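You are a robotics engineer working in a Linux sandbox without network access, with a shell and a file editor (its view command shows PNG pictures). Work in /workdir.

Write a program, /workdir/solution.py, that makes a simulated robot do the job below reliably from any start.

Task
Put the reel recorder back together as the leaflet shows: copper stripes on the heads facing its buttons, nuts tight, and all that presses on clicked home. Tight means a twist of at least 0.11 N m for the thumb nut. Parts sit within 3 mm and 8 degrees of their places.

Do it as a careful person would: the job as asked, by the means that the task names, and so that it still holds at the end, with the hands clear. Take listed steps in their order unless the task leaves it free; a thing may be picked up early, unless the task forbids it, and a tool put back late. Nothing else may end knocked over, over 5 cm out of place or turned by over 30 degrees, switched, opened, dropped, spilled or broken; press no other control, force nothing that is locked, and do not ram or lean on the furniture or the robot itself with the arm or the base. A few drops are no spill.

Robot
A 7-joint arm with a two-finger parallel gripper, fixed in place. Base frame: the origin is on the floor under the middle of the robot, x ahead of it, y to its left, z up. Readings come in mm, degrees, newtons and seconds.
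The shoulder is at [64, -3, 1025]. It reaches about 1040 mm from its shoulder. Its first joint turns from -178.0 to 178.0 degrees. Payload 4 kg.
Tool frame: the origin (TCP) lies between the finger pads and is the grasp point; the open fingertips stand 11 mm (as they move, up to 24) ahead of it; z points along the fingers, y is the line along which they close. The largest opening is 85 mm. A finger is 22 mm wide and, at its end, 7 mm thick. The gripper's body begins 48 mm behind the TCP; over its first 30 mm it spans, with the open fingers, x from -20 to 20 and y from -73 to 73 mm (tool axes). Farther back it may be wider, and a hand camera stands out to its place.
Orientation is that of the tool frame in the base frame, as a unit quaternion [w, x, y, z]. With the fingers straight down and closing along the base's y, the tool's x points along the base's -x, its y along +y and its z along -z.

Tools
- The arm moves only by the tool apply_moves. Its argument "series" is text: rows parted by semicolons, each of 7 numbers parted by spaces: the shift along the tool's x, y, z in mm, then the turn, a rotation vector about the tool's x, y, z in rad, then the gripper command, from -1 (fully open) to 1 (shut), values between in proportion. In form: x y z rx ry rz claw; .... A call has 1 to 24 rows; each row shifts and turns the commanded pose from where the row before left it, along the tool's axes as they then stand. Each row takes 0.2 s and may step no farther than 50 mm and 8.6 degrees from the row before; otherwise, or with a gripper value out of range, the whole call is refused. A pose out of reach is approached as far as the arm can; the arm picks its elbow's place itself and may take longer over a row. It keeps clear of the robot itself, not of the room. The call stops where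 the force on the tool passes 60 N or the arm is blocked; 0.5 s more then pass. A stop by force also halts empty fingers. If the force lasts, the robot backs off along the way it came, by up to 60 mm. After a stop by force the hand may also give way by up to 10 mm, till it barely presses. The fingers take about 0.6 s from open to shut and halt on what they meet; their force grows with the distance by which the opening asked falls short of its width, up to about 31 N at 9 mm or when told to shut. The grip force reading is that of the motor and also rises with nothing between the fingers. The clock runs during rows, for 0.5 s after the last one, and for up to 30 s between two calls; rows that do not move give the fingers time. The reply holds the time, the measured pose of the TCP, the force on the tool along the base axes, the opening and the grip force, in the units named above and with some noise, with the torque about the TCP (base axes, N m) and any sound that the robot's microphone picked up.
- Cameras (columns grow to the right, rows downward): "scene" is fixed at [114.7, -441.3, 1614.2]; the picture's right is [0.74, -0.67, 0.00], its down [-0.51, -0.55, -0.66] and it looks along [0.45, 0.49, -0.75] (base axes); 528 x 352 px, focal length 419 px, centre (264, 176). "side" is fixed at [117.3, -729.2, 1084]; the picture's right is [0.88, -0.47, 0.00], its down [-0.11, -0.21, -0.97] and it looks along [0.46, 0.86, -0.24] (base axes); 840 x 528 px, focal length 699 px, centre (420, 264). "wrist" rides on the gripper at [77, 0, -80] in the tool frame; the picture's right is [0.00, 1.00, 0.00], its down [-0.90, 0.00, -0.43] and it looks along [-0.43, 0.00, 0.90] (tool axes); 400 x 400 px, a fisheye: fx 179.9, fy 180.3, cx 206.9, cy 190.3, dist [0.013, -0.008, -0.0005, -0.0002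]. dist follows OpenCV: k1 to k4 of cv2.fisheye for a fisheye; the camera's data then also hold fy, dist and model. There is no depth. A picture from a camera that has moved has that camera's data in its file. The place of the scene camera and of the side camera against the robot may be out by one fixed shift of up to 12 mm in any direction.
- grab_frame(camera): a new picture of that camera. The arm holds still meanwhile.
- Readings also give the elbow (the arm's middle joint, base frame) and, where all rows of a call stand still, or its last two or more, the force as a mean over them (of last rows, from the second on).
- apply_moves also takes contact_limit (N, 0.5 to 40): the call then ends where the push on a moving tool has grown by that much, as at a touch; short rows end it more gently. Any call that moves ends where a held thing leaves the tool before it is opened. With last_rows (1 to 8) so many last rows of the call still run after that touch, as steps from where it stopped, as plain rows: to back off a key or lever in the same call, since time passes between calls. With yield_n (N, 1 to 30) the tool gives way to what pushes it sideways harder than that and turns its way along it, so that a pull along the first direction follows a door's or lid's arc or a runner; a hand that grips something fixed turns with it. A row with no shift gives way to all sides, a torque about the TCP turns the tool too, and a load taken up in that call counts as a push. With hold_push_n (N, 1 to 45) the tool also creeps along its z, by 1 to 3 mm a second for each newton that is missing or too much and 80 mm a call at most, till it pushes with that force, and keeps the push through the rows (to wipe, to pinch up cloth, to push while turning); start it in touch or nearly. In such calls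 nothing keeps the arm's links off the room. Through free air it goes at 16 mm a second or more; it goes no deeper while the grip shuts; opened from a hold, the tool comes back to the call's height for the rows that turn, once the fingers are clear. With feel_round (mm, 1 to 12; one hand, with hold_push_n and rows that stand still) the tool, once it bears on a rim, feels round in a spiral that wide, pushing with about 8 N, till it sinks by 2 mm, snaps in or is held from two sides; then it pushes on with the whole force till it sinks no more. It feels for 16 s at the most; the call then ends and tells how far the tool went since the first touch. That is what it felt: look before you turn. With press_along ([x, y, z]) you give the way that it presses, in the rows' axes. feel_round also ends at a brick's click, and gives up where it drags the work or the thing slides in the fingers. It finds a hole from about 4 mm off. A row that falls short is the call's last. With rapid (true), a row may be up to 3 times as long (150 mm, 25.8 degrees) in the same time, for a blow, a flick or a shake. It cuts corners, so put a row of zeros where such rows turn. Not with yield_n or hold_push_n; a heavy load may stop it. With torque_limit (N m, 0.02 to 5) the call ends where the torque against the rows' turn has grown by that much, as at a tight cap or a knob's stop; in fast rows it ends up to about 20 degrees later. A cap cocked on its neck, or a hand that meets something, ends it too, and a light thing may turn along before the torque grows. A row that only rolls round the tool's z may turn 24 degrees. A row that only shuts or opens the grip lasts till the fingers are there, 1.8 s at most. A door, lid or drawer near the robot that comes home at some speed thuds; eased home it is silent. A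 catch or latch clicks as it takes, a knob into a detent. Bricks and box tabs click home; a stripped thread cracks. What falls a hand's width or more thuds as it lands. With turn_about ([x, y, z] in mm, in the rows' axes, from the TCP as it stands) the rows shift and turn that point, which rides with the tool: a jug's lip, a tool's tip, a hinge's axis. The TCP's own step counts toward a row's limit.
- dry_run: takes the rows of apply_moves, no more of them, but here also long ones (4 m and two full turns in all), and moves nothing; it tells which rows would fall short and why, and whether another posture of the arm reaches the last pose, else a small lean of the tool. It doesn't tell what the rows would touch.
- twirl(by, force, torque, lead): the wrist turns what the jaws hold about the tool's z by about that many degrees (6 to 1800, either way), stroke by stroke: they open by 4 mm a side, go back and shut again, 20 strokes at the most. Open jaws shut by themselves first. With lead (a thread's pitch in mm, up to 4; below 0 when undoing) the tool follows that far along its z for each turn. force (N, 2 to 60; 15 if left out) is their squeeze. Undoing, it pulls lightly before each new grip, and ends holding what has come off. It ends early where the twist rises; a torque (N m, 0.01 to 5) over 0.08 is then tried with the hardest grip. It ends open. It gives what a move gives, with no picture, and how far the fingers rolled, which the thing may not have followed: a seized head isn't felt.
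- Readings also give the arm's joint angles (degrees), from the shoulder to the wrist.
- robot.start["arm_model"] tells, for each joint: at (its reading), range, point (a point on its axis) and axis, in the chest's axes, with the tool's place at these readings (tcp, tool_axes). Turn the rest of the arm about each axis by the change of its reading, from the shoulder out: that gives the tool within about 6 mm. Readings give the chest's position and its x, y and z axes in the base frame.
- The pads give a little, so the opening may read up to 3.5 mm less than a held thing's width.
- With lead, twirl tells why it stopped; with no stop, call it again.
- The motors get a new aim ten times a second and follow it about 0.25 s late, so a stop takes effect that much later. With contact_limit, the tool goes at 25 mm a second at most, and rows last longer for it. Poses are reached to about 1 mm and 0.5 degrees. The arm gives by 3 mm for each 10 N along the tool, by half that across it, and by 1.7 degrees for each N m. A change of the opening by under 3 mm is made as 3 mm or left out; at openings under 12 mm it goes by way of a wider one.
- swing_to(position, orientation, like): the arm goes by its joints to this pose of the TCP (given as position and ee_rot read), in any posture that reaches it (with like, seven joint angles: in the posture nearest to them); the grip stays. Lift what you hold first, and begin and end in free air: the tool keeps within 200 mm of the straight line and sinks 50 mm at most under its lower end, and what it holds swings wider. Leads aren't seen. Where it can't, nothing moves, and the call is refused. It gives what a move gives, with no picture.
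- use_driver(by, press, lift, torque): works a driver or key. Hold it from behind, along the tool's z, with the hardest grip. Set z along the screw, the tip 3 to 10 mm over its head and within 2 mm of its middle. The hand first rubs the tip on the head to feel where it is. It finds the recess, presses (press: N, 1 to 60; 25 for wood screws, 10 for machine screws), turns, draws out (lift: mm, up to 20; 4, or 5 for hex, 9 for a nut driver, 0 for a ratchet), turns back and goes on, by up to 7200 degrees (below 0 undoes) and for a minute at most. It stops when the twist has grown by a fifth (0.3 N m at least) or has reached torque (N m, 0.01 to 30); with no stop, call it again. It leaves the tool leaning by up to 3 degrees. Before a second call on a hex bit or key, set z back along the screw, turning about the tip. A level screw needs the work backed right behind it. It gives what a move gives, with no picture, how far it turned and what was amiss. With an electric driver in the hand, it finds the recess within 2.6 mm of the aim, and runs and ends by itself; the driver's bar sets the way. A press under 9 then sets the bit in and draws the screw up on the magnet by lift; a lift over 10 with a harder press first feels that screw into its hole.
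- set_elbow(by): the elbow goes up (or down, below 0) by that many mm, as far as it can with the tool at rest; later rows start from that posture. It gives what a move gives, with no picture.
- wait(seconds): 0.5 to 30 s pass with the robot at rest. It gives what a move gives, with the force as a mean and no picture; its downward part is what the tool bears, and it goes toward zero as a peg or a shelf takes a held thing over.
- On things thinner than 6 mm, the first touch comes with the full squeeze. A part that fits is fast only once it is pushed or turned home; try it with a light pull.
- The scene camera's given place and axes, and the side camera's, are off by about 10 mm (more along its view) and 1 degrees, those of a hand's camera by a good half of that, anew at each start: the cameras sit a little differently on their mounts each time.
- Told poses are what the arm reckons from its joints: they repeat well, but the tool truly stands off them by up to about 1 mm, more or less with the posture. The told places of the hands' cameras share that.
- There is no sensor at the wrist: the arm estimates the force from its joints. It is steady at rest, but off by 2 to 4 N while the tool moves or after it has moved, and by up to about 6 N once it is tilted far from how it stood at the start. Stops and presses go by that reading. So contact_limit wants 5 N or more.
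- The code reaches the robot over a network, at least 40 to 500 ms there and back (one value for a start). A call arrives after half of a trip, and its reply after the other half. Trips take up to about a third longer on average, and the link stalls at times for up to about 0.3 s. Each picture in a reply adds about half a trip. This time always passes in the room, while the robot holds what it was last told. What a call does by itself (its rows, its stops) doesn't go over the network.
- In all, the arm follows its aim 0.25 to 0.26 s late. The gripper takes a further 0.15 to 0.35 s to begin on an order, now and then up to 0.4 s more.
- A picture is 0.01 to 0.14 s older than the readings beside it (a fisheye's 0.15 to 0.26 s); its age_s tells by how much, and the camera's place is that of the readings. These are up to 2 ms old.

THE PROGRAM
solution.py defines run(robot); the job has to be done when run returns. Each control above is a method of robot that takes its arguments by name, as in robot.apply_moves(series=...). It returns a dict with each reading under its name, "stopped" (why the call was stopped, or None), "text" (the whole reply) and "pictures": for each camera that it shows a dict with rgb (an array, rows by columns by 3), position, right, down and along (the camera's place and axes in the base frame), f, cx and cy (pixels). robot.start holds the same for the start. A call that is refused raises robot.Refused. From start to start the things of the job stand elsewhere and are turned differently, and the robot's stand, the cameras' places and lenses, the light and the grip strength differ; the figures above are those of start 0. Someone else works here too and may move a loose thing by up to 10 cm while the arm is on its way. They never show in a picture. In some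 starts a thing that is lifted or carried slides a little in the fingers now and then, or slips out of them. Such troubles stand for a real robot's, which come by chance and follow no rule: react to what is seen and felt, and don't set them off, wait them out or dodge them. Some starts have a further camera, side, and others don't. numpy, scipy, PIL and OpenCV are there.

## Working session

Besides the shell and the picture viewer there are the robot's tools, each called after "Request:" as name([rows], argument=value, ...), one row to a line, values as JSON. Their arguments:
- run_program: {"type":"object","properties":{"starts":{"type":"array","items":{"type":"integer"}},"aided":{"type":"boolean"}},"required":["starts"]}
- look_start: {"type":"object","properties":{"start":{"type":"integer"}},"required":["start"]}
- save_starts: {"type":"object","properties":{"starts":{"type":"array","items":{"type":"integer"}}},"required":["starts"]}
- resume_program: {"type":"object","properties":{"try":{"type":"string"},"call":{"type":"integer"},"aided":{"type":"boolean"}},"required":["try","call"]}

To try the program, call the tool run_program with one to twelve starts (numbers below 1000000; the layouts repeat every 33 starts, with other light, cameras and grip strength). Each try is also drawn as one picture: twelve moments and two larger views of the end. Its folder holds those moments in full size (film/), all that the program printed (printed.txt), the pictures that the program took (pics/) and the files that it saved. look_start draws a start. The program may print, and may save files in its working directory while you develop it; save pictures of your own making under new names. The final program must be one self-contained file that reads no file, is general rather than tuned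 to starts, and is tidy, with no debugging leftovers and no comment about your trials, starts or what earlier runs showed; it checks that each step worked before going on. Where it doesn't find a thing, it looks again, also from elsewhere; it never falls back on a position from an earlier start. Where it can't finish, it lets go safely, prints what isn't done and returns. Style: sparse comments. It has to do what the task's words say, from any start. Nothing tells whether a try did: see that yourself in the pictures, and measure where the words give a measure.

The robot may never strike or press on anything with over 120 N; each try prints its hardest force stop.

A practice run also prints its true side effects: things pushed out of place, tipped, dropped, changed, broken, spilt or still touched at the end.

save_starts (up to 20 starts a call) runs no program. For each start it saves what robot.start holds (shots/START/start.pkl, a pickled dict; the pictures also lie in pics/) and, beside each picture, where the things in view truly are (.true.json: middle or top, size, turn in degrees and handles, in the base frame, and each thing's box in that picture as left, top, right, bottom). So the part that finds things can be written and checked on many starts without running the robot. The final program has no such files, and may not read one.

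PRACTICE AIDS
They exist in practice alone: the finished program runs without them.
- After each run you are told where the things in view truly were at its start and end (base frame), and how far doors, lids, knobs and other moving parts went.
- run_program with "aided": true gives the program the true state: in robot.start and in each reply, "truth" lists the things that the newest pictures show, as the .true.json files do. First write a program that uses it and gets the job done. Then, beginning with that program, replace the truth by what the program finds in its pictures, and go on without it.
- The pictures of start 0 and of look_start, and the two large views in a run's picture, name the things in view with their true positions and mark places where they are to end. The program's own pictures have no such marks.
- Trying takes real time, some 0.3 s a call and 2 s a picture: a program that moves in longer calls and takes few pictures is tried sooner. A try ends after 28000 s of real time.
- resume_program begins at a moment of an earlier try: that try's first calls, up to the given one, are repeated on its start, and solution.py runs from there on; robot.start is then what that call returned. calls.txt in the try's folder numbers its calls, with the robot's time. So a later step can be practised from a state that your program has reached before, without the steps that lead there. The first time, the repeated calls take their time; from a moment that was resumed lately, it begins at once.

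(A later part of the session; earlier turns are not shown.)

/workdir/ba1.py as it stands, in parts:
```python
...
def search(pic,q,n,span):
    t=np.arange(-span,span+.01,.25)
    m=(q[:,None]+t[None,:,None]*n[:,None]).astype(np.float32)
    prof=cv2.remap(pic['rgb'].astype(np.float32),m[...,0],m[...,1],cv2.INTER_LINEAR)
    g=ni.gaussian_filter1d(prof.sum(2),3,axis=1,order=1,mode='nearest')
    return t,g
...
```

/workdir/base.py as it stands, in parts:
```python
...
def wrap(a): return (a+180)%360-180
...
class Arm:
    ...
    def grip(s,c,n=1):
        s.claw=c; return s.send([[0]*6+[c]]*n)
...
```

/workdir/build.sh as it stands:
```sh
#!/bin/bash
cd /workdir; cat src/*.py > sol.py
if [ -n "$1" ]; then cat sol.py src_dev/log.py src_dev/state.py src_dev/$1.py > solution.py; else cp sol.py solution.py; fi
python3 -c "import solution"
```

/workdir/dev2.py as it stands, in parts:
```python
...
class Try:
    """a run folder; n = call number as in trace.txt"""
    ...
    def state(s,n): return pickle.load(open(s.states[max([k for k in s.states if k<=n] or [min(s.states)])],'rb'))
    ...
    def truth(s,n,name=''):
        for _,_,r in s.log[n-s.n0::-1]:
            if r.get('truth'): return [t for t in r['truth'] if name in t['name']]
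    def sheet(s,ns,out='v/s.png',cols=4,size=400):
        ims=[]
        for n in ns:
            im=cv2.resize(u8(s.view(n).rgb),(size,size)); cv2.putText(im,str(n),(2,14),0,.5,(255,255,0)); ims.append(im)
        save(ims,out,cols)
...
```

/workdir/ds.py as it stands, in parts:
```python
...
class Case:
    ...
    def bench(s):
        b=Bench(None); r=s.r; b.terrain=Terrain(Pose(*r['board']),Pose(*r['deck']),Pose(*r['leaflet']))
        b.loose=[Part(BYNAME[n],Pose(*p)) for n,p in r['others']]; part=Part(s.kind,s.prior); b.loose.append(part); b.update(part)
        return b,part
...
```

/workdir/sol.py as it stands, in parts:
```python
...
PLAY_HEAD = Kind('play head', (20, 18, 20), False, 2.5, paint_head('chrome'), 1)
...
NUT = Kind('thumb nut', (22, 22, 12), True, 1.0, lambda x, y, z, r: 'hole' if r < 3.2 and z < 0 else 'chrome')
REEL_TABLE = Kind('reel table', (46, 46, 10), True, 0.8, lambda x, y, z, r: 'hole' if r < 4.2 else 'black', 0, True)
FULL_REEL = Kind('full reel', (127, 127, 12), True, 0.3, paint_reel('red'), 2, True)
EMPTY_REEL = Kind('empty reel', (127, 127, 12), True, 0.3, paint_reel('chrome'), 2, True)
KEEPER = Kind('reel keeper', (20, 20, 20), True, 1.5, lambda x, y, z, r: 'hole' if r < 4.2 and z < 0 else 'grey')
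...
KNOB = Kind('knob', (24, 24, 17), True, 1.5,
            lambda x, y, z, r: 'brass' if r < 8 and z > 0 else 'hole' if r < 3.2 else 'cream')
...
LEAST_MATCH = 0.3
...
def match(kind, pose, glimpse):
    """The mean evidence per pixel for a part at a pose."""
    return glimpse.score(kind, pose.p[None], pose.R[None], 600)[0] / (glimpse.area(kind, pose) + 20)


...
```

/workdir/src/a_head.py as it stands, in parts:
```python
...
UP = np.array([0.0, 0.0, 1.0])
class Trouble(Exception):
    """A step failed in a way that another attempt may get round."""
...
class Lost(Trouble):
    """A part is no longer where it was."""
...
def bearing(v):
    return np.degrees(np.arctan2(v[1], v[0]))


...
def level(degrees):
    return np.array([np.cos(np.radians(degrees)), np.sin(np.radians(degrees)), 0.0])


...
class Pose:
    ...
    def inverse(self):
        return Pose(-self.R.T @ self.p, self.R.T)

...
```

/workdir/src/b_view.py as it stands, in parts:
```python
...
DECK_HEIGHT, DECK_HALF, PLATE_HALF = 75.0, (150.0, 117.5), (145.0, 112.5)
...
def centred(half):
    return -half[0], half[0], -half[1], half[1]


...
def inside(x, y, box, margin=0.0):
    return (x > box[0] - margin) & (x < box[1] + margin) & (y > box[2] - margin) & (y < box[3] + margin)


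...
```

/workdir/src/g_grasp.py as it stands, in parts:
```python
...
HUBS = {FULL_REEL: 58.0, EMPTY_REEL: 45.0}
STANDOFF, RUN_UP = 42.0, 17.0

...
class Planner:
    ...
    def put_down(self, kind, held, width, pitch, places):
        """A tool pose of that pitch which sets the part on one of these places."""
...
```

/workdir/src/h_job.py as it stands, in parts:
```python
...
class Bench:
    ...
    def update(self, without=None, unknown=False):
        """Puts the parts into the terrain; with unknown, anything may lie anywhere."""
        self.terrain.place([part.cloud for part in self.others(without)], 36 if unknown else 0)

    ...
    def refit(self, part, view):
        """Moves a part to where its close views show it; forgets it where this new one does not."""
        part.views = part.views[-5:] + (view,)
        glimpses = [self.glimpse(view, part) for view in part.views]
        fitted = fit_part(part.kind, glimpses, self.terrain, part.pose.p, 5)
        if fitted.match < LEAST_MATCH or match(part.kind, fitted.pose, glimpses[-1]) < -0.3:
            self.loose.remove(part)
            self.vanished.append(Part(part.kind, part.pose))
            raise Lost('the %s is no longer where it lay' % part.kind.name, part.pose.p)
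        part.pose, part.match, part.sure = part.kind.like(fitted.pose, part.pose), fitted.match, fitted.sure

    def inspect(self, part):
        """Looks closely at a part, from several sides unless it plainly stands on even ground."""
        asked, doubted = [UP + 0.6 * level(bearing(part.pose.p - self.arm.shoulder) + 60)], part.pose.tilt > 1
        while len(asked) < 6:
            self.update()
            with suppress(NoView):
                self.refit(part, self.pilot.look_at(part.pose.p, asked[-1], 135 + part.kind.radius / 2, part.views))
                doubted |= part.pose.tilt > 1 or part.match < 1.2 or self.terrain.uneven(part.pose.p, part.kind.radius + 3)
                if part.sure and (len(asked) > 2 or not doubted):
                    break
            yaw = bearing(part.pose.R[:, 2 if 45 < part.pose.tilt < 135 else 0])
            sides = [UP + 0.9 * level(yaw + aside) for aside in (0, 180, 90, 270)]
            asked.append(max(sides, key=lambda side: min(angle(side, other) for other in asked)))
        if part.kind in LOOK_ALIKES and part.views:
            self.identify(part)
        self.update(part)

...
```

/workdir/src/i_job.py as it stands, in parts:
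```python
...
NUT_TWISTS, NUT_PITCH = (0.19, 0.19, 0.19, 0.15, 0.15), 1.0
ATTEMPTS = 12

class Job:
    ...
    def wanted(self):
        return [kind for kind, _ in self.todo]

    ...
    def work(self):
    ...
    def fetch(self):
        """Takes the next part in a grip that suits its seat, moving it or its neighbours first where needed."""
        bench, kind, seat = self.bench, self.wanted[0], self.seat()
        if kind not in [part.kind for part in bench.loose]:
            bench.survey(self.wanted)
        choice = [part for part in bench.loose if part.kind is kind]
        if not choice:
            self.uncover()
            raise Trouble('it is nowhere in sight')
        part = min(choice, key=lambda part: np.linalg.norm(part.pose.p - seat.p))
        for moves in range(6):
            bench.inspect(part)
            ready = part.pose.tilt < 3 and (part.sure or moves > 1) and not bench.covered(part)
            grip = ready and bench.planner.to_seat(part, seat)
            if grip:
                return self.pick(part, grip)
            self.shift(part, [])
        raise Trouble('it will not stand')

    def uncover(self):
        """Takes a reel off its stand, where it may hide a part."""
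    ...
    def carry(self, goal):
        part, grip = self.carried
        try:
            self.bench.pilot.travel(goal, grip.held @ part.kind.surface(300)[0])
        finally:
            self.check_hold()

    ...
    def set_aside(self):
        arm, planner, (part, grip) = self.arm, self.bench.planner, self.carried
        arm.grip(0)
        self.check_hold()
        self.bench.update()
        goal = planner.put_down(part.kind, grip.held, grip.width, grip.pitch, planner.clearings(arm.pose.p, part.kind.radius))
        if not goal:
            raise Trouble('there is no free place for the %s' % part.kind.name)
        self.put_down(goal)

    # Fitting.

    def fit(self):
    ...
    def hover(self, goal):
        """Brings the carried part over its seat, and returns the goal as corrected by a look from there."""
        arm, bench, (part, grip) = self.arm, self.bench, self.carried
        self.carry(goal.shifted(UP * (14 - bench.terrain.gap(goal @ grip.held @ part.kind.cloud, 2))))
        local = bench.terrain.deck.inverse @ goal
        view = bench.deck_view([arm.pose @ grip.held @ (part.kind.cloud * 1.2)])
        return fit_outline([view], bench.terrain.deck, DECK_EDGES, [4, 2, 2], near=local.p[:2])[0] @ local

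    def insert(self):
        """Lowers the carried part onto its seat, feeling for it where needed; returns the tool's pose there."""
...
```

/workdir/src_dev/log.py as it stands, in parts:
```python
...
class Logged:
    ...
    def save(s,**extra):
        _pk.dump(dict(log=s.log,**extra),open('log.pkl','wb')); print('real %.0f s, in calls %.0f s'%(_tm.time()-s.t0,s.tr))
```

```bash
cd /workdir && cat > q7.py <<'E'
from dev2 import *
import re
TN={'full reel':'full tape reel','empty reel':'empty tape reel','red cap':'red','green cap':'green'}
for d in sorted(glob.glob('runs/%s_start*'%sys.argv[1])):
    T=Try(d); L=[l for l in open(d+'/trace.txt').read().split('\n') if l]; st=T.state(10000); D=Pose(*st['deck'])
    for i,l in enumerate(L):
        if '## DROPPED' in l:
            n=int(l.split()[0]); kind=re.search(r'DROPPED (.*?) \[',l).group(1)
            nxt=[x for x in L[i:] if 'picked '+kind in x]; n1=int(nxt[0].split()[0]) if nxt else None
            P=np.array(T.log[n][2]['position'])
            tr=sorted([t for m in range(n+1,n+12) for t in T.truth(m,TN.get(kind,kind)) or [] if abs(t['centre'][2]-847)>1 and (abs(t['centre'][2]-834)>0.5 or 'head' in kind)][::-1],key=lambda t:round(np.linalg.norm(np.array(t['centre'])-P)/30))
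            print(d[5:],n,kind,tr and ((D.inverse@np.array(tr[0]['centre'])).round().astype(int).tolist(),tr[0]['tilt']),'repicked after',n1 and n1-n)
E
python3 -W ignore q7.py 027
cat > q8.py <<'E'
from dev2 import *
import re
TN={'full reel':'full tape reel','empty reel':'empty tape reel','red cap':'red','green cap':'green'}
out=[];N=0
for d in sorted(glob.glob('runs/01[69]_start*')+glob.glob('runs/02[367]_start*')):
    T=Try(d); L=[l for l in open(d+'/trace.txt').read().split('\n') if l]; last=None
    for l in L:
        if 'picked' in l: last=l
        if 'hover shift' in l and last:
            n0,n1=int(last.split()[0]),int(l.split()[0]); kind=re.search(r'picked (.*?) p\[',last).group(1)
            w0=float(re.search(r' w ([\d.]+)',last).group(1)); w1=float(re.search(r' w ([\d.]+)',l).group(1)); last=None; N+=1
            def held(n):
                while 'position' not in T.log[n][2]: n-=1
                r=T.log[n][2]; w,x,y,z=r['ee_rot']; P=Pose(np.array(r['position']),Rotation.from_quat([x,y,z,w]).as_matrix())
                c=[(P.inverse@np.array(t['centre']),t['tilt'],wrap(t['yaw']-P.yaw)) for t in r.get('truth') or [] if TN.get(kind,kind) in t['name'] and np.linalg.norm(np.array(t['centre'])-P.p)<35]
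                return c[0] if c else None
            a,b=held(n0),held(n1)
            mv=np.linalg.norm(a[0]-b[0]) if a and b else 0
            if abs(w1-w0)>0.6 or mv>2.6 or (a and b and (abs(a[1]-b[1])>4 or abs(wrap(a[2]-b[2]))>4)): print(d[5:],n1,kind,w0,w1,a and b and ((b[0]-a[0]).round(1),a[1],b[1],round(wrap(a[2]-b[2]))))
print(N)
E
python3 -W ignore q8.py
```

```text
027_start0 336 pinch roller ([81, -60, 11], 90) repicked after 31
027_start0 668 reel table ([120, 34, 5], 0) repicked after 16
027_start0 713 full reel ([-111, 49, 13], 11) repicked after None
027_start12 104 erase head ([-101, -6, 10], 90) repicked after 31
027_start12 226 guide roller ([-247, -42, -67], 90) repicked after 29
027_start12 302 guide roller [] repicked after 17
027_start12 373 thumb nut ([-74, -73, 6], 0) repicked after 144
027_start16 396 thumb nut ([-163, -9, -69], 0) repicked after 27
027_start21 98 erase head ([-215, -82, -65], 90) repicked after 37
027_start21 251 head cover [] repicked after 30
027_start21 342 guide roller ([210, -101, -67], 90) repicked after 29
027_start21 676 empty reel ([97, 50, 15], 11) repicked after None
027_start24 173 head cover [] repicked after 16
027_start26 560 reel table ([122, 32, 5], 0) repicked after 121
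027_start26 1061 full reel ([-112, 34, 12], 11) repicked after None
027_start28 141 play head [] repicked after None
027_start3 92 erase head ([-40, -49, 17], 0) repicked after 93
027_start3 420 pinch roller ([143, -74, 5], 0) repicked after 29
027_start3 556 thumb nut ([137, -49, 5], 0) repicked after 29
027_start3 767 empty reel ([174, 36, -23], 52) repicked after None
027_start31 184 head cover [] repicked after 31
027_start31 266 guide roller ([276, -185, -69], 0) repicked after 102
027_start7 133 erase head ([-128, -79, 10], 0) repicked after 20
027_start7 197 play head [] repicked after 32
027_start7 327 head cover [] repicked after 32
027_start7 459 guide roller [] repicked after 22
027_start7 776 reel table ([-93, 4, 5], 0) repicked after 22
016_start14 253 thumb nut 22.1 21.8 (array([ 0.4,  1.1, -3.1]), 0, 1, -1)
016_start14 377 reel keeper 17.3 19.0 (array([0.3, 0.6, 0.1]), 0, 0, 0)
016_start14 393 reel keeper 17.7 17.3 (array([ 0.1,  0.2, -0.1]), 0, 0, 10)
016_start5 436 empty reel 44.9 42.8 (array([-0.7, -0.2,  0.6]), 0, 0, -10)
019_start11 172 guide roller 17.6 17.2 (array([ 0.2,  0.3, -0.3]), 0, 1, -8)
019_start3 211 thumb nut 22.0 21.6 (array([-0.3,  0.5, -0.3]), 0, 0, -12)
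019_start4 132 guide roller 18.1 16.3 (array([ 0.5, -0.3, -0.4]), 0, 0, 20)
019_start4 297 reel table 45.5 44.8 (array([ 0.3,  0.4, -0.1]), 0, 0, 6)
019_start8 470 thumb nut 22.0 21.2 (array([-0.1,  0.3,  0. ]), 180, 180, 9)
023_start11 270 thumb nut 21.6 21.6 (array([ 0.2,  0.3, -3.6]), 0, 0, 0)
023_start13 650 reel keeper 17.5 19.8 (array([ 0.2, -0.5, -0. ]), 0, 0, 0)
023_start16 794 knob 23.6 23.6 (array([-0. ,  0.8, -0.8]), 0, 1, -4)
023_start17 452 reel table 44.4 43.6 (array([ 0.2, -0.5, -6. ]), 0, 0, -3)
023_start18 873 reel keeper 17.5 15.5 (array([ -0.1,   0.2, -46.2]), 0, 3, -17)
023_start18 922 reel keeper 17.5 19.2 (array([-0.3,  0. , -0.1]), 0, 0, -3)
023_start19 893 knob 23.5 23.5 (array([-0.7, -0.2,  5.8]), 0, 0, 4)
023_start2 723 reel keeper 18.0 19.5 (array([-0.2, -0.5, -0.9]), 0, 0, 0)
023_start20 693 reel keeper 17.6 19.1 (array([-0. , -0.6, -0.8]), 0, 0, 0)
026_start25 481 reel keeper 17.7 19.1 (array([-0.1, -0. ,  0.6]), 0, 1, -3)
026_start26 299 guide roller 17.6 17.6 (array([ 0.5,  0.1, -0.3]), 0, 1, 6)
026_start26 1151 knob 24.1 23.5 (array([-0. , -0.1,  0.1]), 0, 0, -4)
026_start29 582 reel keeper 17.7 19.1 (array([-0.5, -0.5, -0.2]), 0, 0, 0)
026_start30 160 guide roller 18.0 17.1 (array([ 0.4,  0.2, -0.4]), 0, 0, -10)
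026_start30 316 thumb nut 21.6 21.6 (array([-0.4,  0.4, -2.9]), 0, 0, -1)
026_start30 398 reel table 45.6 44.7 (array([ 0.4, -0.4, -0.3]), 0, 1, 6)
026_start30 420 full reel 57.6 57.6 (array([ 0.4, -0.3,  6.9]), 1, 0, 0)
026_start30 442 empty reel 45.9 45.6 (array([0.7, 0.5, 0.1]), 0, 0, 4)
026_start30 581 knob 23.7 23.7 (array([-0.4, -0.5, -5.7]), 0, 0, 1)
026_start31 501 reel keeper 17.1 18.6 (array([-0.9,  0.2,  0.6]), 0, 0, 0)
026_start8 207 guide roller 18.0 17.7 (array([ 0.8,  0.1, -0.5]), 0, 0, 7)
026_start8 474 reel table 46.1 44.7 (array([0.1, 0.3, 0.5]), 0, 1, -9)
027_start16 304 guide roller 17.2 16.8 (array([-0.4,  0.1,  0.2]), 0, 0, 10)
027_start16 608 reel table 45.6 45.2 (array([-0.1,  0.4, -0.4]), 0, 0, -5)
027_start16 734 reel keeper 17.2 15.6 (array([  2.1,  -0.2, -43.8]), 0, 1, 0)
027_start26 150 erase head 18.5 17.9 (array([-0.8,  0.3, -0.4]), 2, 2, -1)
027_start7 930 reel keeper 16.8 19.2 (array([ 0.8, -0.2,  0.3]), 0, 1, 0)
787
```

```bash
cd /workdir
cat > sub.py <<'E'
def sub(f,a,b):
    s=open('/workdir/src/'+f).read(); assert s.count(a)==1,(f,a,s.count(a)); open('/workdir/src/'+f,'w').write(s.replace(a,b))
E
python3 - <<'E'
from sub import sub
sub('h_job.py',"        if fitted.match < LEAST_MATCH or match(","        if fitted.match < LEAST_MATCH and len(glimpses) > 1 or match(")
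sub('h_job.py','''        asked, doubted = [UP + 0.6 * level(bearing(part.pose.p - self.arm.shoulder) + 60)], part.pose.tilt > 1
''','''        first = bearing(part.pose.p - self.arm.shoulder) + 60 * (-1) ** len(self.vanished)
        asked, doubted = [UP + 0.6 * level(first)], part.pose.tilt > 1
''')
sub('i_job.py','''            self.uncover()
''','''            self.uncover()
            bench.vanished.clear()
''')
sub('i_job.py','''        local = bench.terrain.deck.inverse @ goal
''','''        if arm.opening < grip.width - PAD_GIVE:
            raise Trouble('it has shifted in the fingers')
        local = bench.terrain.deck.inverse @ goal
''')
sub('i_job.py','''        self.put_down(goal)

''','''        self.put_down(goal)
        arm.grip(85)

''')
sub('i_job.py',"ATTEMPTS = 12","ATTEMPTS = 16")
sub('g_grasp.py',"STANDOFF, RUN_UP = 42.0, 17.0","STANDOFF, RUN_UP, PAD_GIVE = 42.0, 17.0, 3.8")
E
cat > src_dev/x8.py <<'E'

ATTEMPTS=5
_rng=np.random.default_rng(int(abs(_tm.time()*1000))%100000); _plan={}
class Enough(Exception): pass
_hover=Job.hover
def _hover2(j,goal):
    a=j.arm; T=j.bench.terrain; part,grip=j.carried
    if _plan['drops']:
        _plan['drops']-=1
        seat=(T.deck.inverse@goal.p)[:2]; here=(T.deck.inverse@a.pose.p)[:2]
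        ts=[t for t in np.linspace(0,1,50) if inside(*(here+(seat-here)*t),centred(DECK_HALF),20 if part.kind in HUBS else -15)] or [1]
        at=here+(seat-here)*_rng.choice(ts)
        if part.kind.radius<30: at=np.clip(at+_rng.normal(size=2)*25,(-125,-90),(125,90))
        j.carry(Pose(T.deck@np.r_[at,66],goal.R))
        a.grip(a.opening+8); a.grip(0); tr(j,'## DROPPED',part.kind.name,at.round())
        j.carried=None
        raise Lost('it slipped out of the fingers',a.pose.p)
    if not _plan['fit']:
        j.set_aside(); raise Enough
    return _hover(j,goal)
Job.hover=_hover2
_fit=Job.fit
def _fit2(j):
    _fit(j); raise Enough
Job.fit=_fit2
SMALL=[(PLAY_HEAD,1,0),(NUT,1,0),(KNOB,1,0),(NUT,1,0),(PLAY_HEAD,1,0),(KEEPER,1,0)]
REELS=[(REEL_TABLE,0,1),(REEL_TABLE,0,1),(FULL_REEL,1,1),(EMPTY_REEL,1,1)]
LATE=[(REEL_TABLE,0,1),(REEL_TABLE,0,1),(FULL_REEL,0,1),(EMPTY_REEL,0,1),(KEEPER,1,1),(KEEPER,1,1)]
def run(robot):
    robot=Logged(robot)
    try:
        job=Job(robot); x=[t for t in robot.start['truth'] if 'deck' in t['name']][0]['centre']
        for kind,drops,fit in {420:SMALL,520:REELS}.get(round(x[0]),LATE):
            _plan.update(drops=drops,fit=fit)
            i=job.wanted.index(kind); job.todo.insert(0,job.todo.pop(i))
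            try: job.work()
            except Enough: pass
            except Trouble as e: print('GAVE UP',kind.name,e)
    finally: robot.save()
E
./build.sh x8; grep -n "def getpic" -A8 dev.py base.py | head -30
```

```text
dev.py:6:def getpic(d,n,cam='wrist'):
dev.py-7-    p=json.load(open(f'{d}/pics/{n:03d}_{cam}.json')); p['rgb']=np.array(Image.open(f'{d}/pics/{n:03d}_{cam}.png').convert('RGB')); return p
dev.py-8-class Run:
dev.py-9-    def __init__(s,d):
dev.py-10-        s.d=d; s.data=pickle.load(open(d+'/log.pkl','rb')); s.log=s.data['log']; st=dict(s.log[0][2],pictures={'wrist':getpic(d,0)})
dev.py-11-        class R: start=st
dev.py-12-        s.arm=Arm(R); s.shots=[]; w=85
dev.py-13-        for n,(name,k,r) in enumerate(s.log):
dev.py-14-            w=r.get('gripper_width',w)
```

Request:
run_program(starts=[7,8,13,12,21,25,27,0,4], aided=true)

```text
start 7: the program ran to its end; ended at 2979 s after 1824 calls; force stops 0; side effects: none; picture: runs/028_start7/film.png
truly, at the start (base frame, mm): reel recorder deck middle [420.0, 100.0, 804.0], turned -90.0 degrees; reel table middle [537.0, 535.0, 754.0], turned -139.0 degrees; full tape reel middle [485.0, 355.0, 767.0], turned -90.0 degrees; guide roller middle [276.0, 174.0, 755.0], turned 157.0 degrees; reel table middle [468.0, -109.0, 754.0], turned 90.0 degrees; empty tape reel middle [485.0, -155.0, 767.0], turned -90.0 degrees; guide roller middle [390.0, -350.0, 755.0], turned -149.0 degrees; pinch roller middle [270.0, -90.0, 755.0], turned 84.0 degrees; reel keeper middle [418.0, 574.0, 750.0], turned 47.0 degrees; control knob middle [235.0, 400.0, 757.0], turned 87.0 degrees; reel keeper middle [391.0, -311.0, 759.0], turned -15.0 degrees; control knob middle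 [199.0, 353.0, 753.0], turned -171.0 degrees; thumb nut middle [247.0, 545.0, 755.0], turned 55.0 degrees; thumb nut middle [271.0, -321.0, 755.0], turned 55.0 degrees; thumb nut middle [223.0, -144.0, 755.0], turned -98.0 degrees; erase head middle [227.0, 153.0, 759.0], turned 59.0 degrees
truly, at the end (base frame, mm): reel recorder deck middle [420.0, 100.0, 804.0], turned -90.0 degrees; reel table middle [537.0, 535.0, 754.0], turned -139.0 degrees; full tape reel middle [485.0, 355.0, 767.0], turned -90.0 degrees; guide roller middle [276.0, 174.0, 755.0], turned 157.0 degrees; reel table middle [468.0, -109.0, 754.0], turned 90.0 degrees; empty tape reel middle [485.0, -155.0, 767.0], turned -90.0 degrees; guide roller middle [390.0, -350.0, 755.0], turned -149.0 degrees; pinch roller middle [270.0, -90.0, 755.0], turned 84.0 degrees; reel keeper middle [386.0, 455.0, 759.0], turned 64.0 degrees; control knob middle [235.0, 400.0, 757.0], turned 87.0 degrees; reel keeper middle [391.0, -311.0, 759.0], turned -15.0 degrees; control knob middle [314.0, 424.0, 757.0], turned -88.0 degrees; thumb nut middle [396.0, 225.0, 830.0], turned 104.0 degrees; thumb nut middle [271.0, -321.0, 755.0], turned 55.0 degrees; thumb nut middle [415.0, 48.0, 830.0], turned 58.0 degrees; erase head middle [227.0, 153.0, 759.0], turned 59.0 degrees
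play head: it slipped out of the fingers; trying again
play head: the play head is no longer where it lay; trying again
play head: the play head is no longer where it lay; trying again
play head: the play head is no longer where it lay; trying again
GAVE UP play head the play head is no longer where it lay
thumb nut: it slipped out of the fingers; trying again
thumb nut: the thumb nut is no longer where it lay; trying again
knob: it slipped out of the fingers; trying again
knob: it slipped out of the fingers; trying again
thumb nut: the thumb nut is no longer where it lay; trying again
thumb nut: it slipped out of the fingers; trying again
thumb nut: the thumb nut is no longer where it lay; trying again
thumb nut: the thumb nut is no longer where it lay; trying again
GAVE UP thumb nut the thumb nut is no longer where it lay
play head: the play head is no longer where it lay; trying again
play head: the play head is no longer where it lay; trying again
play head: a reel keeper was taken for a play head; trying again
play head: a reel keeper was taken for a play head; trying again
GAVE UP play head a reel keeper was taken for a play head
reel keeper: it slipped out of the fingers; trying again
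real 3762 s, in calls 2243 s

start 8: the program ran to its end; ended at 2963 s after 1839 calls; force stops 0; side effects: none; picture: runs/028_start8/film.png
truly, at the start (base frame, mm): reel recorder deck middle [420.0, 0.0, 804.0], turned -90.0 degrees; reel table middle [640.0, 310.0, 745.0], turned -55.0 degrees; full tape reel middle [485.0, 255.0, 767.0], turned -90.0 degrees; guide roller middle [227.0, 428.0, 755.0], turned -146.0 degrees; reel table middle [476.0, -356.0, 754.0], turned 160.0 degrees; empty tape reel middle [485.0, -255.0, 767.0], turned -90.0 degrees; guide roller middle [232.0, -102.0, 755.0], turned 167.0 degrees; pinch roller middle [419.0, -418.0, 755.0], turned -133.0 degrees; reel keeper middle [386.0, 448.0, 759.0], turned -17.0 degrees; control knob middle [381.0, 371.0, 757.0], turned -80.0 degrees; reel keeper middle [234.0, -363.0, 759.0], turned -97.0 degrees; control knob middle [334.0, 376.0, 757.0], turned 85.0 degrees; thumb nut middle [198.0, 303.0, 751.0], turned -88.0 degrees; thumb nut middle [299.0, -319.0, 755.0], turned -121.0 degrees; thumb nut middle [279.0, -185.0, 755.0], turned 107.0 degrees; erase head middle [222.0, 264.0, 759.0], turned 10.0 degrees
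truly, at the end (base frame, mm): reel recorder deck middle [420.0, 0.0, 804.0], turned -90.0 degrees; reel table middle [640.0, 310.0, 745.0], turned -55.0 degrees; full tape reel middle [485.0, 255.0, 767.0], turned -90.0 degrees; guide roller middle [227.0, 428.0, 755.0], turned -146.0 degrees; reel table middle [476.0, -356.0, 754.0], turned 160.0 degrees; empty tape reel middle [386.0, -284.0, 755.0], turned -119.0 degrees; guide roller middle [232.0, -102.0, 755.0], turned 167.0 degrees; pinch roller middle [419.0, -418.0, 755.0], turned -133.0 degrees; reel keeper middle [290.0, 347.0, 759.0], turned -9.0 degrees; control knob middle [381.0, 371.0, 757.0], turned -80.0 degrees; reel keeper middle [234.0, -363.0, 759.0], turned -97.0 degrees; control knob middle [354.0, 291.0, 757.0], turned 54.0 degrees; thumb nut middle [405.0, 123.0, 830.0], turned 129.0 degrees; thumb nut middle [299.0, -319.0, 755.0], turned -121.0 degrees; thumb nut middle [279.0, -185.0, 755.0], turned 107.0 degrees; erase head middle [222.0, 264.0, 759.0], turned 10.0 degrees
play head: it slipped out of the fingers; trying again
play head: the play head is no longer where it lay; trying again
play head: the play head is no longer where it lay; trying again
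play head: the play head is no longer where it lay; trying again
GAVE UP play head the play head is no longer where it lay
thumb nut: it slipped out of the fingers; trying again
thumb nut: the thumb nut is no longer where it lay; trying again
thumb nut: the thumb nut is no longer where it lay; trying again
thumb nut: the thumb nut is no longer where it lay; trying again
GAVE UP thumb nut the thumb nut is no longer where it lay
knob: it slipped out of the fingers; trying again
thumb nut: the thumb nut is no longer where it lay; trying again
thumb nut: the thumb nut is no longer where it lay; trying again
thumb nut: the thumb nut is no longer where it lay; trying again
thumb nut: the thumb nut is no longer where it lay; trying again
GAVE UP thumb nut the thumb nut is no longer where it lay
play head: it may have lain under the empty reel; trying again
play head: the play head is no longer where it lay; trying again
play head: the play head is no longer where it lay; trying again
play head: the play head is no longer where it lay; trying again
GAVE UP play head a thumb nut was taken for a play head
reel keeper: it slipped out of the fingers; trying again
real 3605 s, in calls 1985 s

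start 13: the program ran to its end; ended at 3218 s after 2083 calls; force stops 0; side effects: none; picture: runs/028_start13/film.png
truly, at the start (base frame, mm): reel recorder deck middle [420.0, 0.0, 804.0], turned -90.0 degrees; reel table middle [472.0, 368.0, 754.0], turned 83.0 degrees; full tape reel middle [485.0, 255.0, 767.0], turned -90.0 degrees; guide roller middle [194.0, 203.0, 748.0], turned 96.0 degrees; reel table middle [537.0, -423.0, 754.0], turned 45.0 degrees; empty tape reel middle [485.0, -255.0, 767.0], turned -90.0 degrees; guide roller middle [266.0, -403.0, 755.0], turned -93.0 degrees; pinch roller middle [200.0, -215.0, 751.0], turned -165.0 degrees; reel keeper middle [400.0, 357.0, 759.0], turned -169.0 degrees; control knob middle [292.0, 413.0, 757.0], turned 106.0 degrees; reel keeper middle [305.0, -425.0, 759.0], turned -65.0 degrees; control knob middle [215.0, 286.0, 757.0], turned 66.0 degrees; thumb nut middle [222.0, 432.0, 755.0], turned -83.0 degrees; thumb nut middle [276.0, -326.0, 755.0], turned -95.0 degrees; thumb nut middle [396.0, -294.0, 755.0], turned 87.0 degrees; erase head middle [357.0, 180.0, 759.0], turned 130.0 degrees
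truly, at the end (base frame, mm): reel recorder deck middle [420.0, 0.0, 804.0], turned -90.0 degrees; reel table middle [472.0, 368.0, 754.0], turned 83.0 degrees; full tape reel middle [485.0, 255.0, 767.0], turned -90.0 degrees; guide roller middle [194.0, 203.0, 748.0], turned 96.0 degrees; reel table middle [537.0, -423.0, 754.0], turned 45.0 degrees; empty tape reel middle [315.0, -245.0, 755.0], turned -119.0 degrees; guide roller middle [266.0, -403.0, 755.0], turned -93.0 degrees; pinch roller middle [200.0, -215.0, 751.0], turned -165.0 degrees; reel keeper middle [378.0, 386.0, 759.0], turned -120.0 degrees; control knob middle [292.0, 413.0, 757.0], turned 106.0 degrees; reel keeper middle [305.0, -425.0, 759.0], turned -65.0 degrees; control knob middle [323.0, 324.0, 757.0], turned 107.0 degrees; thumb nut middle [332.0, 56.0, 830.0], turned -22.0 degrees; thumb nut middle [276.0, -326.0, 755.0], turned -95.0 degrees; thumb nut middle [396.0, -294.0, 755.0], turned 87.0 degrees; erase head middle [357.0, 180.0, 759.0], turned 130.0 degrees
play head: it slipped out of the fingers; trying again
play head: the play head is no longer where it lay; trying again
play head: the play head is no longer where it lay; trying again
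play head: the play head is no longer where it lay; trying again
GAVE UP play head a thumb nut was taken for a play head
thumb nut: the thumb nut is no longer where it lay; trying again
thumb nut: the thumb nut is no longer where it lay; trying again
thumb nut: it slipped out of the fingers; trying again
thumb nut: the thumb nut is no longer where it lay; trying again
GAVE UP thumb nut the thumb nut is no longer where it lay
knob: it slipped out of the fingers; trying again
knob: the grip on the knob failed; trying again
thumb nut: the thumb nut is no longer where it lay; trying again
thumb nut: the thumb nut is no longer where it lay; trying again
thumb nut: the thumb nut is no longer where it lay; trying again
thumb nut: the thumb nut is no longer where it lay; trying again
GAVE UP thumb nut the thumb nut is no longer where it lay
play head: the play head is no longer where it lay; trying again
play head: it may have lain under the empty reel; trying again
play head: the play head is no longer where it lay; trying again
play head: a thumb nut was taken for a play head; trying again
GAVE UP play head the play head is no longer where it lay
reel keeper: it slipped out of the fingers; trying again
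real 3774 s, in calls 2044 s

start 12: the program ran to its end; ended at 843 s after 570 calls; force stops 0; side effects: none; picture: runs/028_start12/film.png
truly, at the start (base frame, mm): reel recorder deck middle [520.0, 150.0, 804.0], turned -90.0 degrees; reel table middle [656.0, 568.0, 754.0], turned -49.0 degrees; full tape reel middle [585.0, 405.0, 767.0], turned -90.0 degrees; guide roller middle [495.0, 539.0, 755.0], turned -9.0 degrees; reel table middle [632.0, -209.0, 754.0], turned 77.0 degrees; empty tape reel middle [585.0, -105.0, 767.0], turned -90.0 degrees; guide roller middle [335.0, 12.0, 755.0], turned 92.0 degrees; pinch roller middle [375.0, -238.0, 755.0], turned -132.0 degrees; reel keeper middle [451.0, 626.0, 750.0], turned 0.0 degrees; control knob middle [333.0, 184.0, 757.0], turned 96.0 degrees; reel keeper middle [441.0, -290.0, 759.0], turned 47.0 degrees; control knob middle [315.0, 369.0, 757.0], turned 152.0 degrees; thumb nut middle [414.0, 565.0, 755.0], turned 93.0 degrees; thumb nut middle [514.0, -199.0, 755.0], turned 178.0 degrees; thumb nut middle [370.0, 123.0, 755.0], turned 44.0 degrees; erase head middle [317.0, 589.0, 759.0], turned -123.0 degrees
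truly, at the end (base frame, mm): reel recorder deck middle [520.0, 150.0, 804.0], turned -90.0 degrees; reel table middle [565.0, 219.0, 829.0], turned -54.0 degrees; full tape reel middle [565.0, 220.0, 840.0], turned -93.0 degrees; guide roller middle [495.0, 539.0, 755.0], turned -9.0 degrees; reel table middle [565.0, 80.0, 829.0], turned 113.0 degrees; empty tape reel middle [569.0, -33.0, 798.0], turned -92.0 degrees; guide roller middle [335.0, 12.0, 755.0], turned 92.0 degrees; pinch roller middle [375.0, -238.0, 755.0], turned -132.0 degrees; reel keeper middle [451.0, 626.0, 750.0], turned 0.0 degrees; control knob middle [333.0, 184.0, 757.0], turned 96.0 degrees; reel keeper middle [441.0, -290.0, 759.0], turned 47.0 degrees; control knob middle [315.0, 369.0, 757.0], turned 152.0 degrees; thumb nut middle [414.0, 565.0, 755.0], turned 93.0 degrees; thumb nut middle [514.0, -199.0, 755.0], turned 178.0 degrees; thumb nut middle [370.0, 123.0, 755.0], turned 44.0 degrees; erase head middle [317.0, 589.0, 759.0], turned -123.0 degrees
full reel: it slipped out of the fingers; trying again
full reel: there is no way to grip the full reel; trying again
full reel: the full reel is no longer where it lay; trying again
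empty reel: it slipped out of the fingers; trying again
empty reel: there is no way to grip the empty reel; trying again
empty reel: there is no way to grip the empty reel; trying again
empty reel: there is no way to grip the empty reel; trying again
GAVE UP empty reel there is no way to grip the empty reel
real 1434 s, in calls 738 s

start 21: the program ran to its end; ended at 1817 s after 1198 calls; force stops 0; side effects: none; picture: runs/028_start21/film.png
truly, at the start (base frame, mm): reel recorder deck middle [520.0, 100.0, 804.0], turned -90.0 degrees; reel table middle [710.0, 562.0, 745.0], turned -128.0 degrees; full tape reel middle [585.0, 355.0, 767.0], turned -90.0 degrees; guide roller middle [318.0, 156.0, 755.0], turned 138.0 degrees; reel table middle [685.0, -159.0, 750.0], turned 5.0 degrees; empty tape reel middle [585.0, -155.0, 767.0], turned -90.0 degrees; guide roller middle [482.0, -80.0, 755.0], turned -105.0 degrees; pinch roller middle [362.0, 177.0, 755.0], turned 84.0 degrees; reel keeper middle [426.0, 480.0, 759.0], turned -172.0 degrees; control knob middle [505.0, 466.0, 757.0], turned 24.0 degrees; reel keeper middle [354.0, -32.0, 759.0], turned 35.0 degrees; control knob middle [509.0, 553.0, 757.0], turned -96.0 degrees; thumb nut middle [342.0, 416.0, 755.0], turned -2.0 degrees; thumb nut middle [367.0, -178.0, 755.0], turned 128.0 degrees; thumb nut middle [496.0, -274.0, 755.0], turned 176.0 degrees; erase head middle [368.0, 458.0, 759.0], turned 119.0 degrees
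truly, at the end (base frame, mm): reel recorder deck middle [520.0, 100.0, 804.0], turned -90.0 degrees; reel table middle [565.0, 30.0, 829.0], turned -150.0 degrees; full tape reel middle [635.0, 257.0, 813.0], turned -180.0 degrees; guide roller middle [318.0, 156.0, 755.0], turned 138.0 degrees; reel table middle [565.0, 170.0, 829.0], turned 38.0 degrees; empty tape reel middle [554.0, 65.0, 838.0], turned -93.0 degrees; guide roller middle [482.0, -80.0, 755.0], turned -105.0 degrees; pinch roller middle [362.0, 177.0, 755.0], turned 84.0 degrees; reel keeper middle [426.0, 480.0, 759.0], turned -172.0 degrees; control knob middle [505.0, 466.0, 757.0], turned 24.0 degrees; reel keeper middle [354.0, -32.0, 759.0], turned 35.0 degrees; control knob middle [509.0, 553.0, 757.0], turned -96.0 degrees; thumb nut middle [342.0, 416.0, 755.0], turned -2.0 degrees; thumb nut middle [367.0, -178.0, 755.0], turned 128.0 degrees; thumb nut middle [496.0, -274.0, 755.0], turned 176.0 degrees; erase head middle [368.0, 458.0, 759.0], turned 119.0 degrees
full reel: it slipped out of the fingers; trying again
full reel: the full reel is no longer where it lay; trying again
full reel: the full reel is no longer where it lay; trying again
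full reel: it may have lain under the empty reel; trying again
GAVE UP full reel it is nowhere in sight
empty reel: it slipped out of the fingers; trying again
empty reel: the empty reel is no longer where it lay; trying again
empty reel: it is nowhere in sight; trying again
empty reel: it is nowhere in sight; trying again
GAVE UP empty reel it is nowhere in sight
real 2779 s, in calls 1353 s

start 25: the program ran to its end; ended at 847 s after 568 calls; force stops 0; side effects: none; picture: runs/028_start25/film.png
truly, at the start (base frame, mm): reel recorder deck middle [520.0, 150.0, 804.0], turned -90.0 degrees; reel table middle [683.0, 495.0, 751.0], turned 87.0 degrees; full tape reel middle [585.0, 405.0, 767.0], turned -90.0 degrees; guide roller middle [529.0, 522.0, 755.0], turned 37.0 degrees; reel table middle [686.0, -276.0, 750.0], turned 178.0 degrees; empty tape reel middle [585.0, -105.0, 767.0], turned -90.0 degrees; guide roller middle [400.0, -262.0, 755.0], turned 46.0 degrees; pinch roller middle [494.0, -178.0, 755.0], turned -108.0 degrees; reel keeper middle [297.0, 527.0, 750.0], turned 9.0 degrees; control knob middle [493.0, 626.0, 752.0], turned -171.0 degrees; reel keeper middle [433.0, -301.0, 759.0], turned 18.0 degrees; control knob middle [474.0, 409.0, 757.0], turned 34.0 degrees; thumb nut middle [416.0, 463.0, 755.0], turned 31.0 degrees; thumb nut middle [413.0, -146.0, 755.0], turned -46.0 degrees; thumb nut middle [503.0, -230.0, 755.0], turned 35.0 degrees; erase head middle [467.0, 523.0, 759.0], turned 88.0 degrees
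truly, at the end (base frame, mm): reel recorder deck middle [520.0, 150.0, 804.0], turned -90.0 degrees; reel table middle [565.0, 220.0, 829.0], turned 109.0 degrees; full tape reel middle [569.0, 269.0, 835.0], turned -93.0 degrees; guide roller middle [529.0, 522.0, 755.0], turned 37.0 degrees; reel table middle [565.0, 80.0, 829.0], turned -165.0 degrees; empty tape reel middle [569.0, 32.0, 834.0], turned -88.0 degrees; guide roller middle [400.0, -262.0, 755.0], turned 46.0 degrees; pinch roller middle [494.0, -178.0, 755.0], turned -108.0 degrees; reel keeper middle [297.0, 527.0, 750.0], turned 9.0 degrees; control knob middle [493.0, 626.0, 752.0], turned -171.0 degrees; reel keeper middle [433.0, -301.0, 759.0], turned 18.0 degrees; control knob middle [474.0, 409.0, 757.0], turned 34.0 degrees; thumb nut middle [416.0, 463.0, 755.0], turned 31.0 degrees; thumb nut middle [413.0, -146.0, 755.0], turned -46.0 degrees; thumb nut middle [503.0, -230.0, 755.0], turned 35.0 degrees; erase head middle [467.0, 523.0, 759.0], turned 88.0 degrees
full reel: it slipped out of the fingers; trying again
full reel: there is no way to grip the full reel; trying again
full reel: there is no way to grip the full reel; trying again
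full reel: there is no way to grip the full reel; trying again
GAVE UP full reel there is no way to grip the full reel
empty reel: it slipped out of the fingers; trying again
empty reel: there is no way to grip the empty reel; trying again
empty reel: the empty reel is no longer where it lay; trying again
empty reel: there is no way to grip the empty reel; trying again
GAVE UP empty reel there is no way to grip the empty reel
real 1452 s, in calls 662 s

start 27: the program ran to its end; ended at 980 s after 614 calls; force stops 0; side effects: none; picture: runs/028_start27/film.png
truly, at the start (base frame, mm): reel recorder deck middle [520.0, 150.0, 804.0], turned -90.0 degrees; reel table middle [625.0, 604.0, 754.0], turned -148.0 degrees; full tape reel middle [585.0, 405.0, 767.0], turned -90.0 degrees; guide roller middle [435.0, 591.0, 755.0], turned -97.0 degrees; reel table middle [672.0, -292.0, 754.0], turned 156.0 degrees; empty tape reel middle [585.0, -105.0, 767.0], turned -90.0 degrees; guide roller middle [502.0, -325.0, 746.0], turned -46.0 degrees; pinch roller middle [502.0, -277.0, 755.0], turned 73.0 degrees; reel keeper middle [517.0, 602.0, 759.0], turned -113.0 degrees; control knob middle [476.0, 390.0, 757.0], turned -89.0 degrees; reel keeper middle [373.0, -226.0, 759.0], turned 171.0 degrees; control knob middle [299.0, 478.0, 753.0], turned 25.0 degrees; thumb nut middle [393.0, 607.0, 755.0], turned -87.0 degrees; thumb nut middle [361.0, -26.0, 755.0], turned 146.0 degrees; thumb nut middle [411.0, -307.0, 755.0], turned -151.0 degrees; erase head middle [319.0, 233.0, 759.0], turned -86.0 degrees
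truly, at the end (base frame, mm): reel recorder deck middle [520.0, 150.0, 804.0], turned -90.0 degrees; reel table middle [565.0, 220.0, 829.0], turned -151.0 degrees; full tape reel middle [574.0, 323.0, 802.0], turned -85.0 degrees; guide roller middle [435.0, 591.0, 755.0], turned -97.0 degrees; reel table middle [565.0, 80.0, 829.0], turned 159.0 degrees; empty tape reel middle [573.0, 42.0, 837.0], turned -88.0 degrees; guide roller middle [502.0, -325.0, 746.0], turned -46.0 degrees; pinch roller middle [502.0, -277.0, 755.0], turned 73.0 degrees; reel keeper middle [517.0, 602.0, 759.0], turned -113.0 degrees; control knob middle [476.0, 390.0, 757.0], turned -89.0 degrees; reel keeper middle [373.0, -226.0, 759.0], turned 171.0 degrees; control knob middle [299.0, 478.0, 753.0], turned 25.0 degrees; thumb nut middle [393.0, 607.0, 755.0], turned -87.0 degrees; thumb nut middle [361.0, -26.0, 755.0], turned 146.0 degrees; thumb nut middle [411.0, -307.0, 755.0], turned -151.0 degrees; erase head middle [319.0, 233.0, 759.0], turned -86.0 degrees
full reel: it slipped out of the fingers; trying again
full reel: there is no way to grip the full reel; trying again
full reel: there is no way to grip the full reel; trying again
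full reel: there is no way to grip the full reel; trying again
GAVE UP full reel there is no way to grip the full reel
empty reel: it slipped out of the fingers; trying again
empty reel: there is no way to grip the empty reel; trying again
empty reel: the empty reel lies otherwise than it seemed; trying again
empty reel: the play head is no longer where it lay; trying again
GAVE UP empty reel the play head is no longer where it lay
real 1486 s, in calls 768 s

start 0: the program ran to its end; ended at 1441 s after 865 calls; force stops 0; side effects: none; picture: runs/028_start0/film.png
truly, at the start (base frame, mm): reel recorder deck middle [570.0, 150.0, 804.0], turned -90.0 degrees; reel table middle [613.0, 591.0, 754.0], turned -72.0 degrees; full tape reel middle [635.0, 405.0, 767.0], turned -90.0 degrees; guide roller middle [351.0, 495.0, 748.0], turned 88.0 degrees; reel table middle [728.0, -272.0, 752.0], turned 59.0 degrees; empty tape reel middle [635.0, -105.0, 767.0], turned -90.0 degrees; guide roller middle [484.0, -271.0, 755.0], turned 7.0 degrees; pinch roller middle [353.0, -21.0, 751.0], turned 109.0 degrees; reel keeper middle [532.0, 543.0, 759.0], turned -143.0 degrees; control knob middle [350.0, 594.0, 753.0], turned 0.0 degrees; reel keeper middle [392.0, -143.0, 759.0], turned -166.0 degrees; control knob middle [365.0, 237.0, 757.0], turned -92.0 degrees; thumb nut middle [436.0, 542.0, 755.0], turned 73.0 degrees; thumb nut middle [529.0, -319.0, 751.0], turned -166.0 degrees; thumb nut middle [416.0, 8.0, 755.0], turned 37.0 degrees; erase head middle [346.0, 399.0, 754.0], turned 166.0 degrees
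truly, at the end (base frame, mm): reel recorder deck middle [570.0, 150.0, 804.0], turned -90.0 degrees; reel table middle [615.0, 220.0, 829.0], turned -85.0 degrees; full tape reel middle [615.0, 220.0, 840.0], turned -91.0 degrees; guide roller middle [351.0, 495.0, 748.0], turned 88.0 degrees; reel table middle [615.0, 80.0, 829.0], turned 90.0 degrees; empty tape reel middle [615.0, 79.0, 840.0], turned -89.0 degrees; guide roller middle [484.0, -271.0, 755.0], turned 7.0 degrees; pinch roller middle [353.0, -21.0, 751.0], turned 109.0 degrees; reel keeper middle [594.0, 251.0, 834.0], turned -54.0 degrees; control knob middle [350.0, 594.0, 753.0], turned 0.0 degrees; reel keeper middle [523.0, 63.0, 834.0], turned -136.0 degrees; control knob middle [365.0, 237.0, 757.0], turned -92.0 degrees; thumb nut middle [436.0, 542.0, 755.0], turned 73.0 degrees; thumb nut middle [529.0, -319.0, 751.0], turned -166.0 degrees; thumb nut middle [416.0, 8.0, 755.0], turned 37.0 degrees; erase head middle [346.0, 399.0, 754.0], turned 167.0 degrees
reel keeper: it slipped out of the fingers; trying again
reel keeper: there is no way to grip the reel keeper; trying again
reel keeper: the reel keeper is no longer where it lay; trying again
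reel keeper: the reel keeper is no longer where it lay; trying again
GAVE UP reel keeper there is no way to grip the reel keeper
reel keeper: the reel keeper is no longer where it lay; trying again
reel keeper: the reel keeper is no longer where it lay; trying again
reel keeper: the reel keeper is no longer where it lay; trying again
reel keeper: the reel keeper is no longer where it lay; trying again
GAVE UP reel keeper it slipped out of the fingers
real 2130 s, in calls 1105 s

start 4: the program ran to its end; ended at 1092 s after 667 calls; force stops 0; side effects: none; picture: runs/028_start4/film.png
truly, at the start (base frame, mm): reel recorder deck middle [570.0, 100.0, 804.0], turned -90.0 degrees; reel table middle [612.0, 573.0, 751.0], turned 38.0 degrees; full tape reel middle [635.0, 355.0, 767.0], turned -90.0 degrees; guide roller middle [389.0, 449.0, 755.0], turned -92.0 degrees; reel table middle [818.0, -248.0, 745.0], turned 69.0 degrees; empty tape reel middle [635.0, -155.0, 767.0], turned -90.0 degrees; guide roller middle [516.0, -127.0, 755.0], turned -62.0 degrees; pinch roller middle [383.0, -175.0, 755.0], turned -47.0 degrees; reel keeper middle [527.0, 440.0, 759.0], turned 144.0 degrees; control knob middle [411.0, 150.0, 757.0], turned -64.0 degrees; reel keeper middle [496.0, -323.0, 759.0], turned 111.0 degrees; control knob middle [535.0, 550.0, 757.0], turned 112.0 degrees; thumb nut middle [487.0, 348.0, 755.0], turned 36.0 degrees; thumb nut middle [377.0, -255.0, 755.0], turned -140.0 degrees; thumb nut middle [383.0, 41.0, 755.0], turned 118.0 degrees; erase head middle [521.0, 399.0, 759.0], turned -54.0 degrees
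truly, at the end (base frame, mm): reel recorder deck middle [570.0, 100.0, 804.0], turned -90.0 degrees; reel table middle [615.0, 170.0, 829.0], turned -11.0 degrees; full tape reel middle [615.0, 170.0, 840.0], turned -92.0 degrees; guide roller middle [389.0, 449.0, 755.0], turned -92.0 degrees; reel table middle [615.0, 31.0, 829.0], turned 80.0 degrees; empty tape reel middle [615.0, 30.0, 840.0], turned -93.0 degrees; guide roller middle [516.0, -127.0, 755.0], turned -62.0 degrees; pinch roller middle [383.0, -175.0, 755.0], turned -47.0 degrees; reel keeper middle [619.0, 209.0, 834.0], turned 167.0 degrees; control knob middle [411.0, 150.0, 757.0], turned -64.0 degrees; reel keeper middle [496.0, -323.0, 759.0], turned 111.0 degrees; control knob middle [535.0, 550.0, 757.0], turned 112.0 degrees; thumb nut middle [487.0, 348.0, 755.0], turned 36.0 degrees; thumb nut middle [377.0, -255.0, 755.0], turned -140.0 degrees; thumb nut middle [383.0, 41.0, 755.0], turned 118.0 degrees; erase head middle [521.0, 399.0, 759.0], turned -54.0 degrees
reel keeper: it slipped out of the fingers; trying again
reel keeper: the reel keeper is no longer where it lay; trying again
reel keeper: the reel keeper is no longer where it lay; trying again
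reel keeper: a play head was taken for a reel keeper; trying again
GAVE UP reel keeper a play head was taken for a reel keeper
reel keeper: the reel keeper is no longer where it lay; trying again
reel keeper: the reel keeper is no longer where it lay; trying again
reel keeper: there is no way to grip the reel keeper; trying again
reel keeper: the reel keeper is no longer where it lay; trying again
GAVE UP reel keeper the reel keeper is no longer where it lay
real 1843 s, in calls 902 s
```

```bash
cd /workdir && mkdir -p keep && for d in runs/028_start*; do cp -r $d keep/; done; du -sh keep; python3 -W ignore q7.py 028
```

```text
610M	keep
028_start0 262 reel keeper ([293, -179, -65], 0) repicked after 598
028_start0 865 reel keeper [] repicked after None
028_start12 174 full reel ([-174, 45, -22], 52) repicked after 174
028_start12 395 empty reel ([183, 50, -26], 45) repicked after None
028_start13 101 play head [] repicked after None
028_start13 602 thumb nut ([-56, -88, 6], 180) repicked after None
028_start13 707 knob ([-124, -74, 8], 0) repicked after 204
028_start13 1961 reel keeper ([425, -115, -65], 0) repicked after 113
028_start21 190 full reel ([-168, 54, -18], 57) repicked after None
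028_start21 720 empty reel ([35, 34, 14], 7) repicked after None
028_start25 197 full reel ([-119, 50, 11], 11) repicked after None
028_start25 387 empty reel [] repicked after None
028_start27 195 full reel ([-173, 54, -21], 52) repicked after None
028_start27 375 empty reel ([108, 54, 14], 11) repicked after None
028_start4 239 reel keeper ([423, -73, -65], 0) repicked after None
028_start7 101 play head [] repicked after None
028_start7 344 thumb nut ([-125, -24, 6], 0) repicked after 177
028_start7 594 knob ([-116, -72, 12], 85) repicked after 125
028_start7 1003 thumb nut ([52, -5, 6], 0) repicked after None
028_start7 1706 reel keeper ([411, -27, -65], 0) repicked after 109
028_start8 99 play head [] repicked after None
028_start8 505 thumb nut ([-123, -15, 6], 0) repicked after None
028_start8 717 knob ([-118, -77, 12], 85) repicked after 120
028_start8 1813 reel keeper ([362, -186, -65], 0) repicked after 17
```

```bash
cd /workdir
python3 -W ignore -c "
from dev2 import *
import re
T=Try('028_start7')
L=open('runs/028_start7/trace.txt').read().split('\n')
print('\n'.join(l[:110] for l in L[5:34] if '!! refit' not in l))
ns=[n for n in sorted(T.shots) if n>101][:4]+[n for n in sorted(T.shots) if n>344][:4]; T.sheet(ns)
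"
```

```text
92   refit 2 play head p[372.8 431.5 759.2] tilt 0 yaw -121 m 1.48
96 picked play head p[372.8 431.5 759.2] tilt 0 yaw -121 m 1.48 w 18.0 held [ 0.   0.  16.8] pitch 0
101 ## DROPPED play head [-55. -27.]
101 !! fit Lost it slipped out of the fingers
110 search 3 views; missing ['play head'] min match 1.17
145 search 10 views; missing [] min match 0.46
145 == fetch play head real 423
149   refit 1 play head p[524.4 149.  834.2] tilt 0 yaw -75 m 61.99 ?
155 !! fetch Lost the play head is no longer where it lay
157   unwind [14, 19, 18, 73, -30, 89, -56] [-5, -10, -4, 103, -1, 66, 1]
198 calibrated [ 2.7 -2.6 -2.3  0.8 -0.  -0.8 -0.4  0.5 -1.4 -0. ] [419.8 100.1 824. ] -90.07
236 search 10 views; missing [] min match 0.92
236 == fetch play head real 676
239   refit 1 play head p[550.1 217.1 821.9] tilt 26 yaw -61 m 7.42 ?
243 !! fetch Lost the play head is no longer where it lay
250 search 2 views; missing [] min match 0.34
250 == fetch play head real 738
260 !! fetch Lost the play head is no longer where it lay
269 search 3 views; missing ['play head'] min match 0.92
306 search 10 views; missing [] min match 0.54
306 == fetch play head real 889
313   refit 1 play head p[548.2 130.8 817.4] tilt 26 yaw -176 m 2.34 ?
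```

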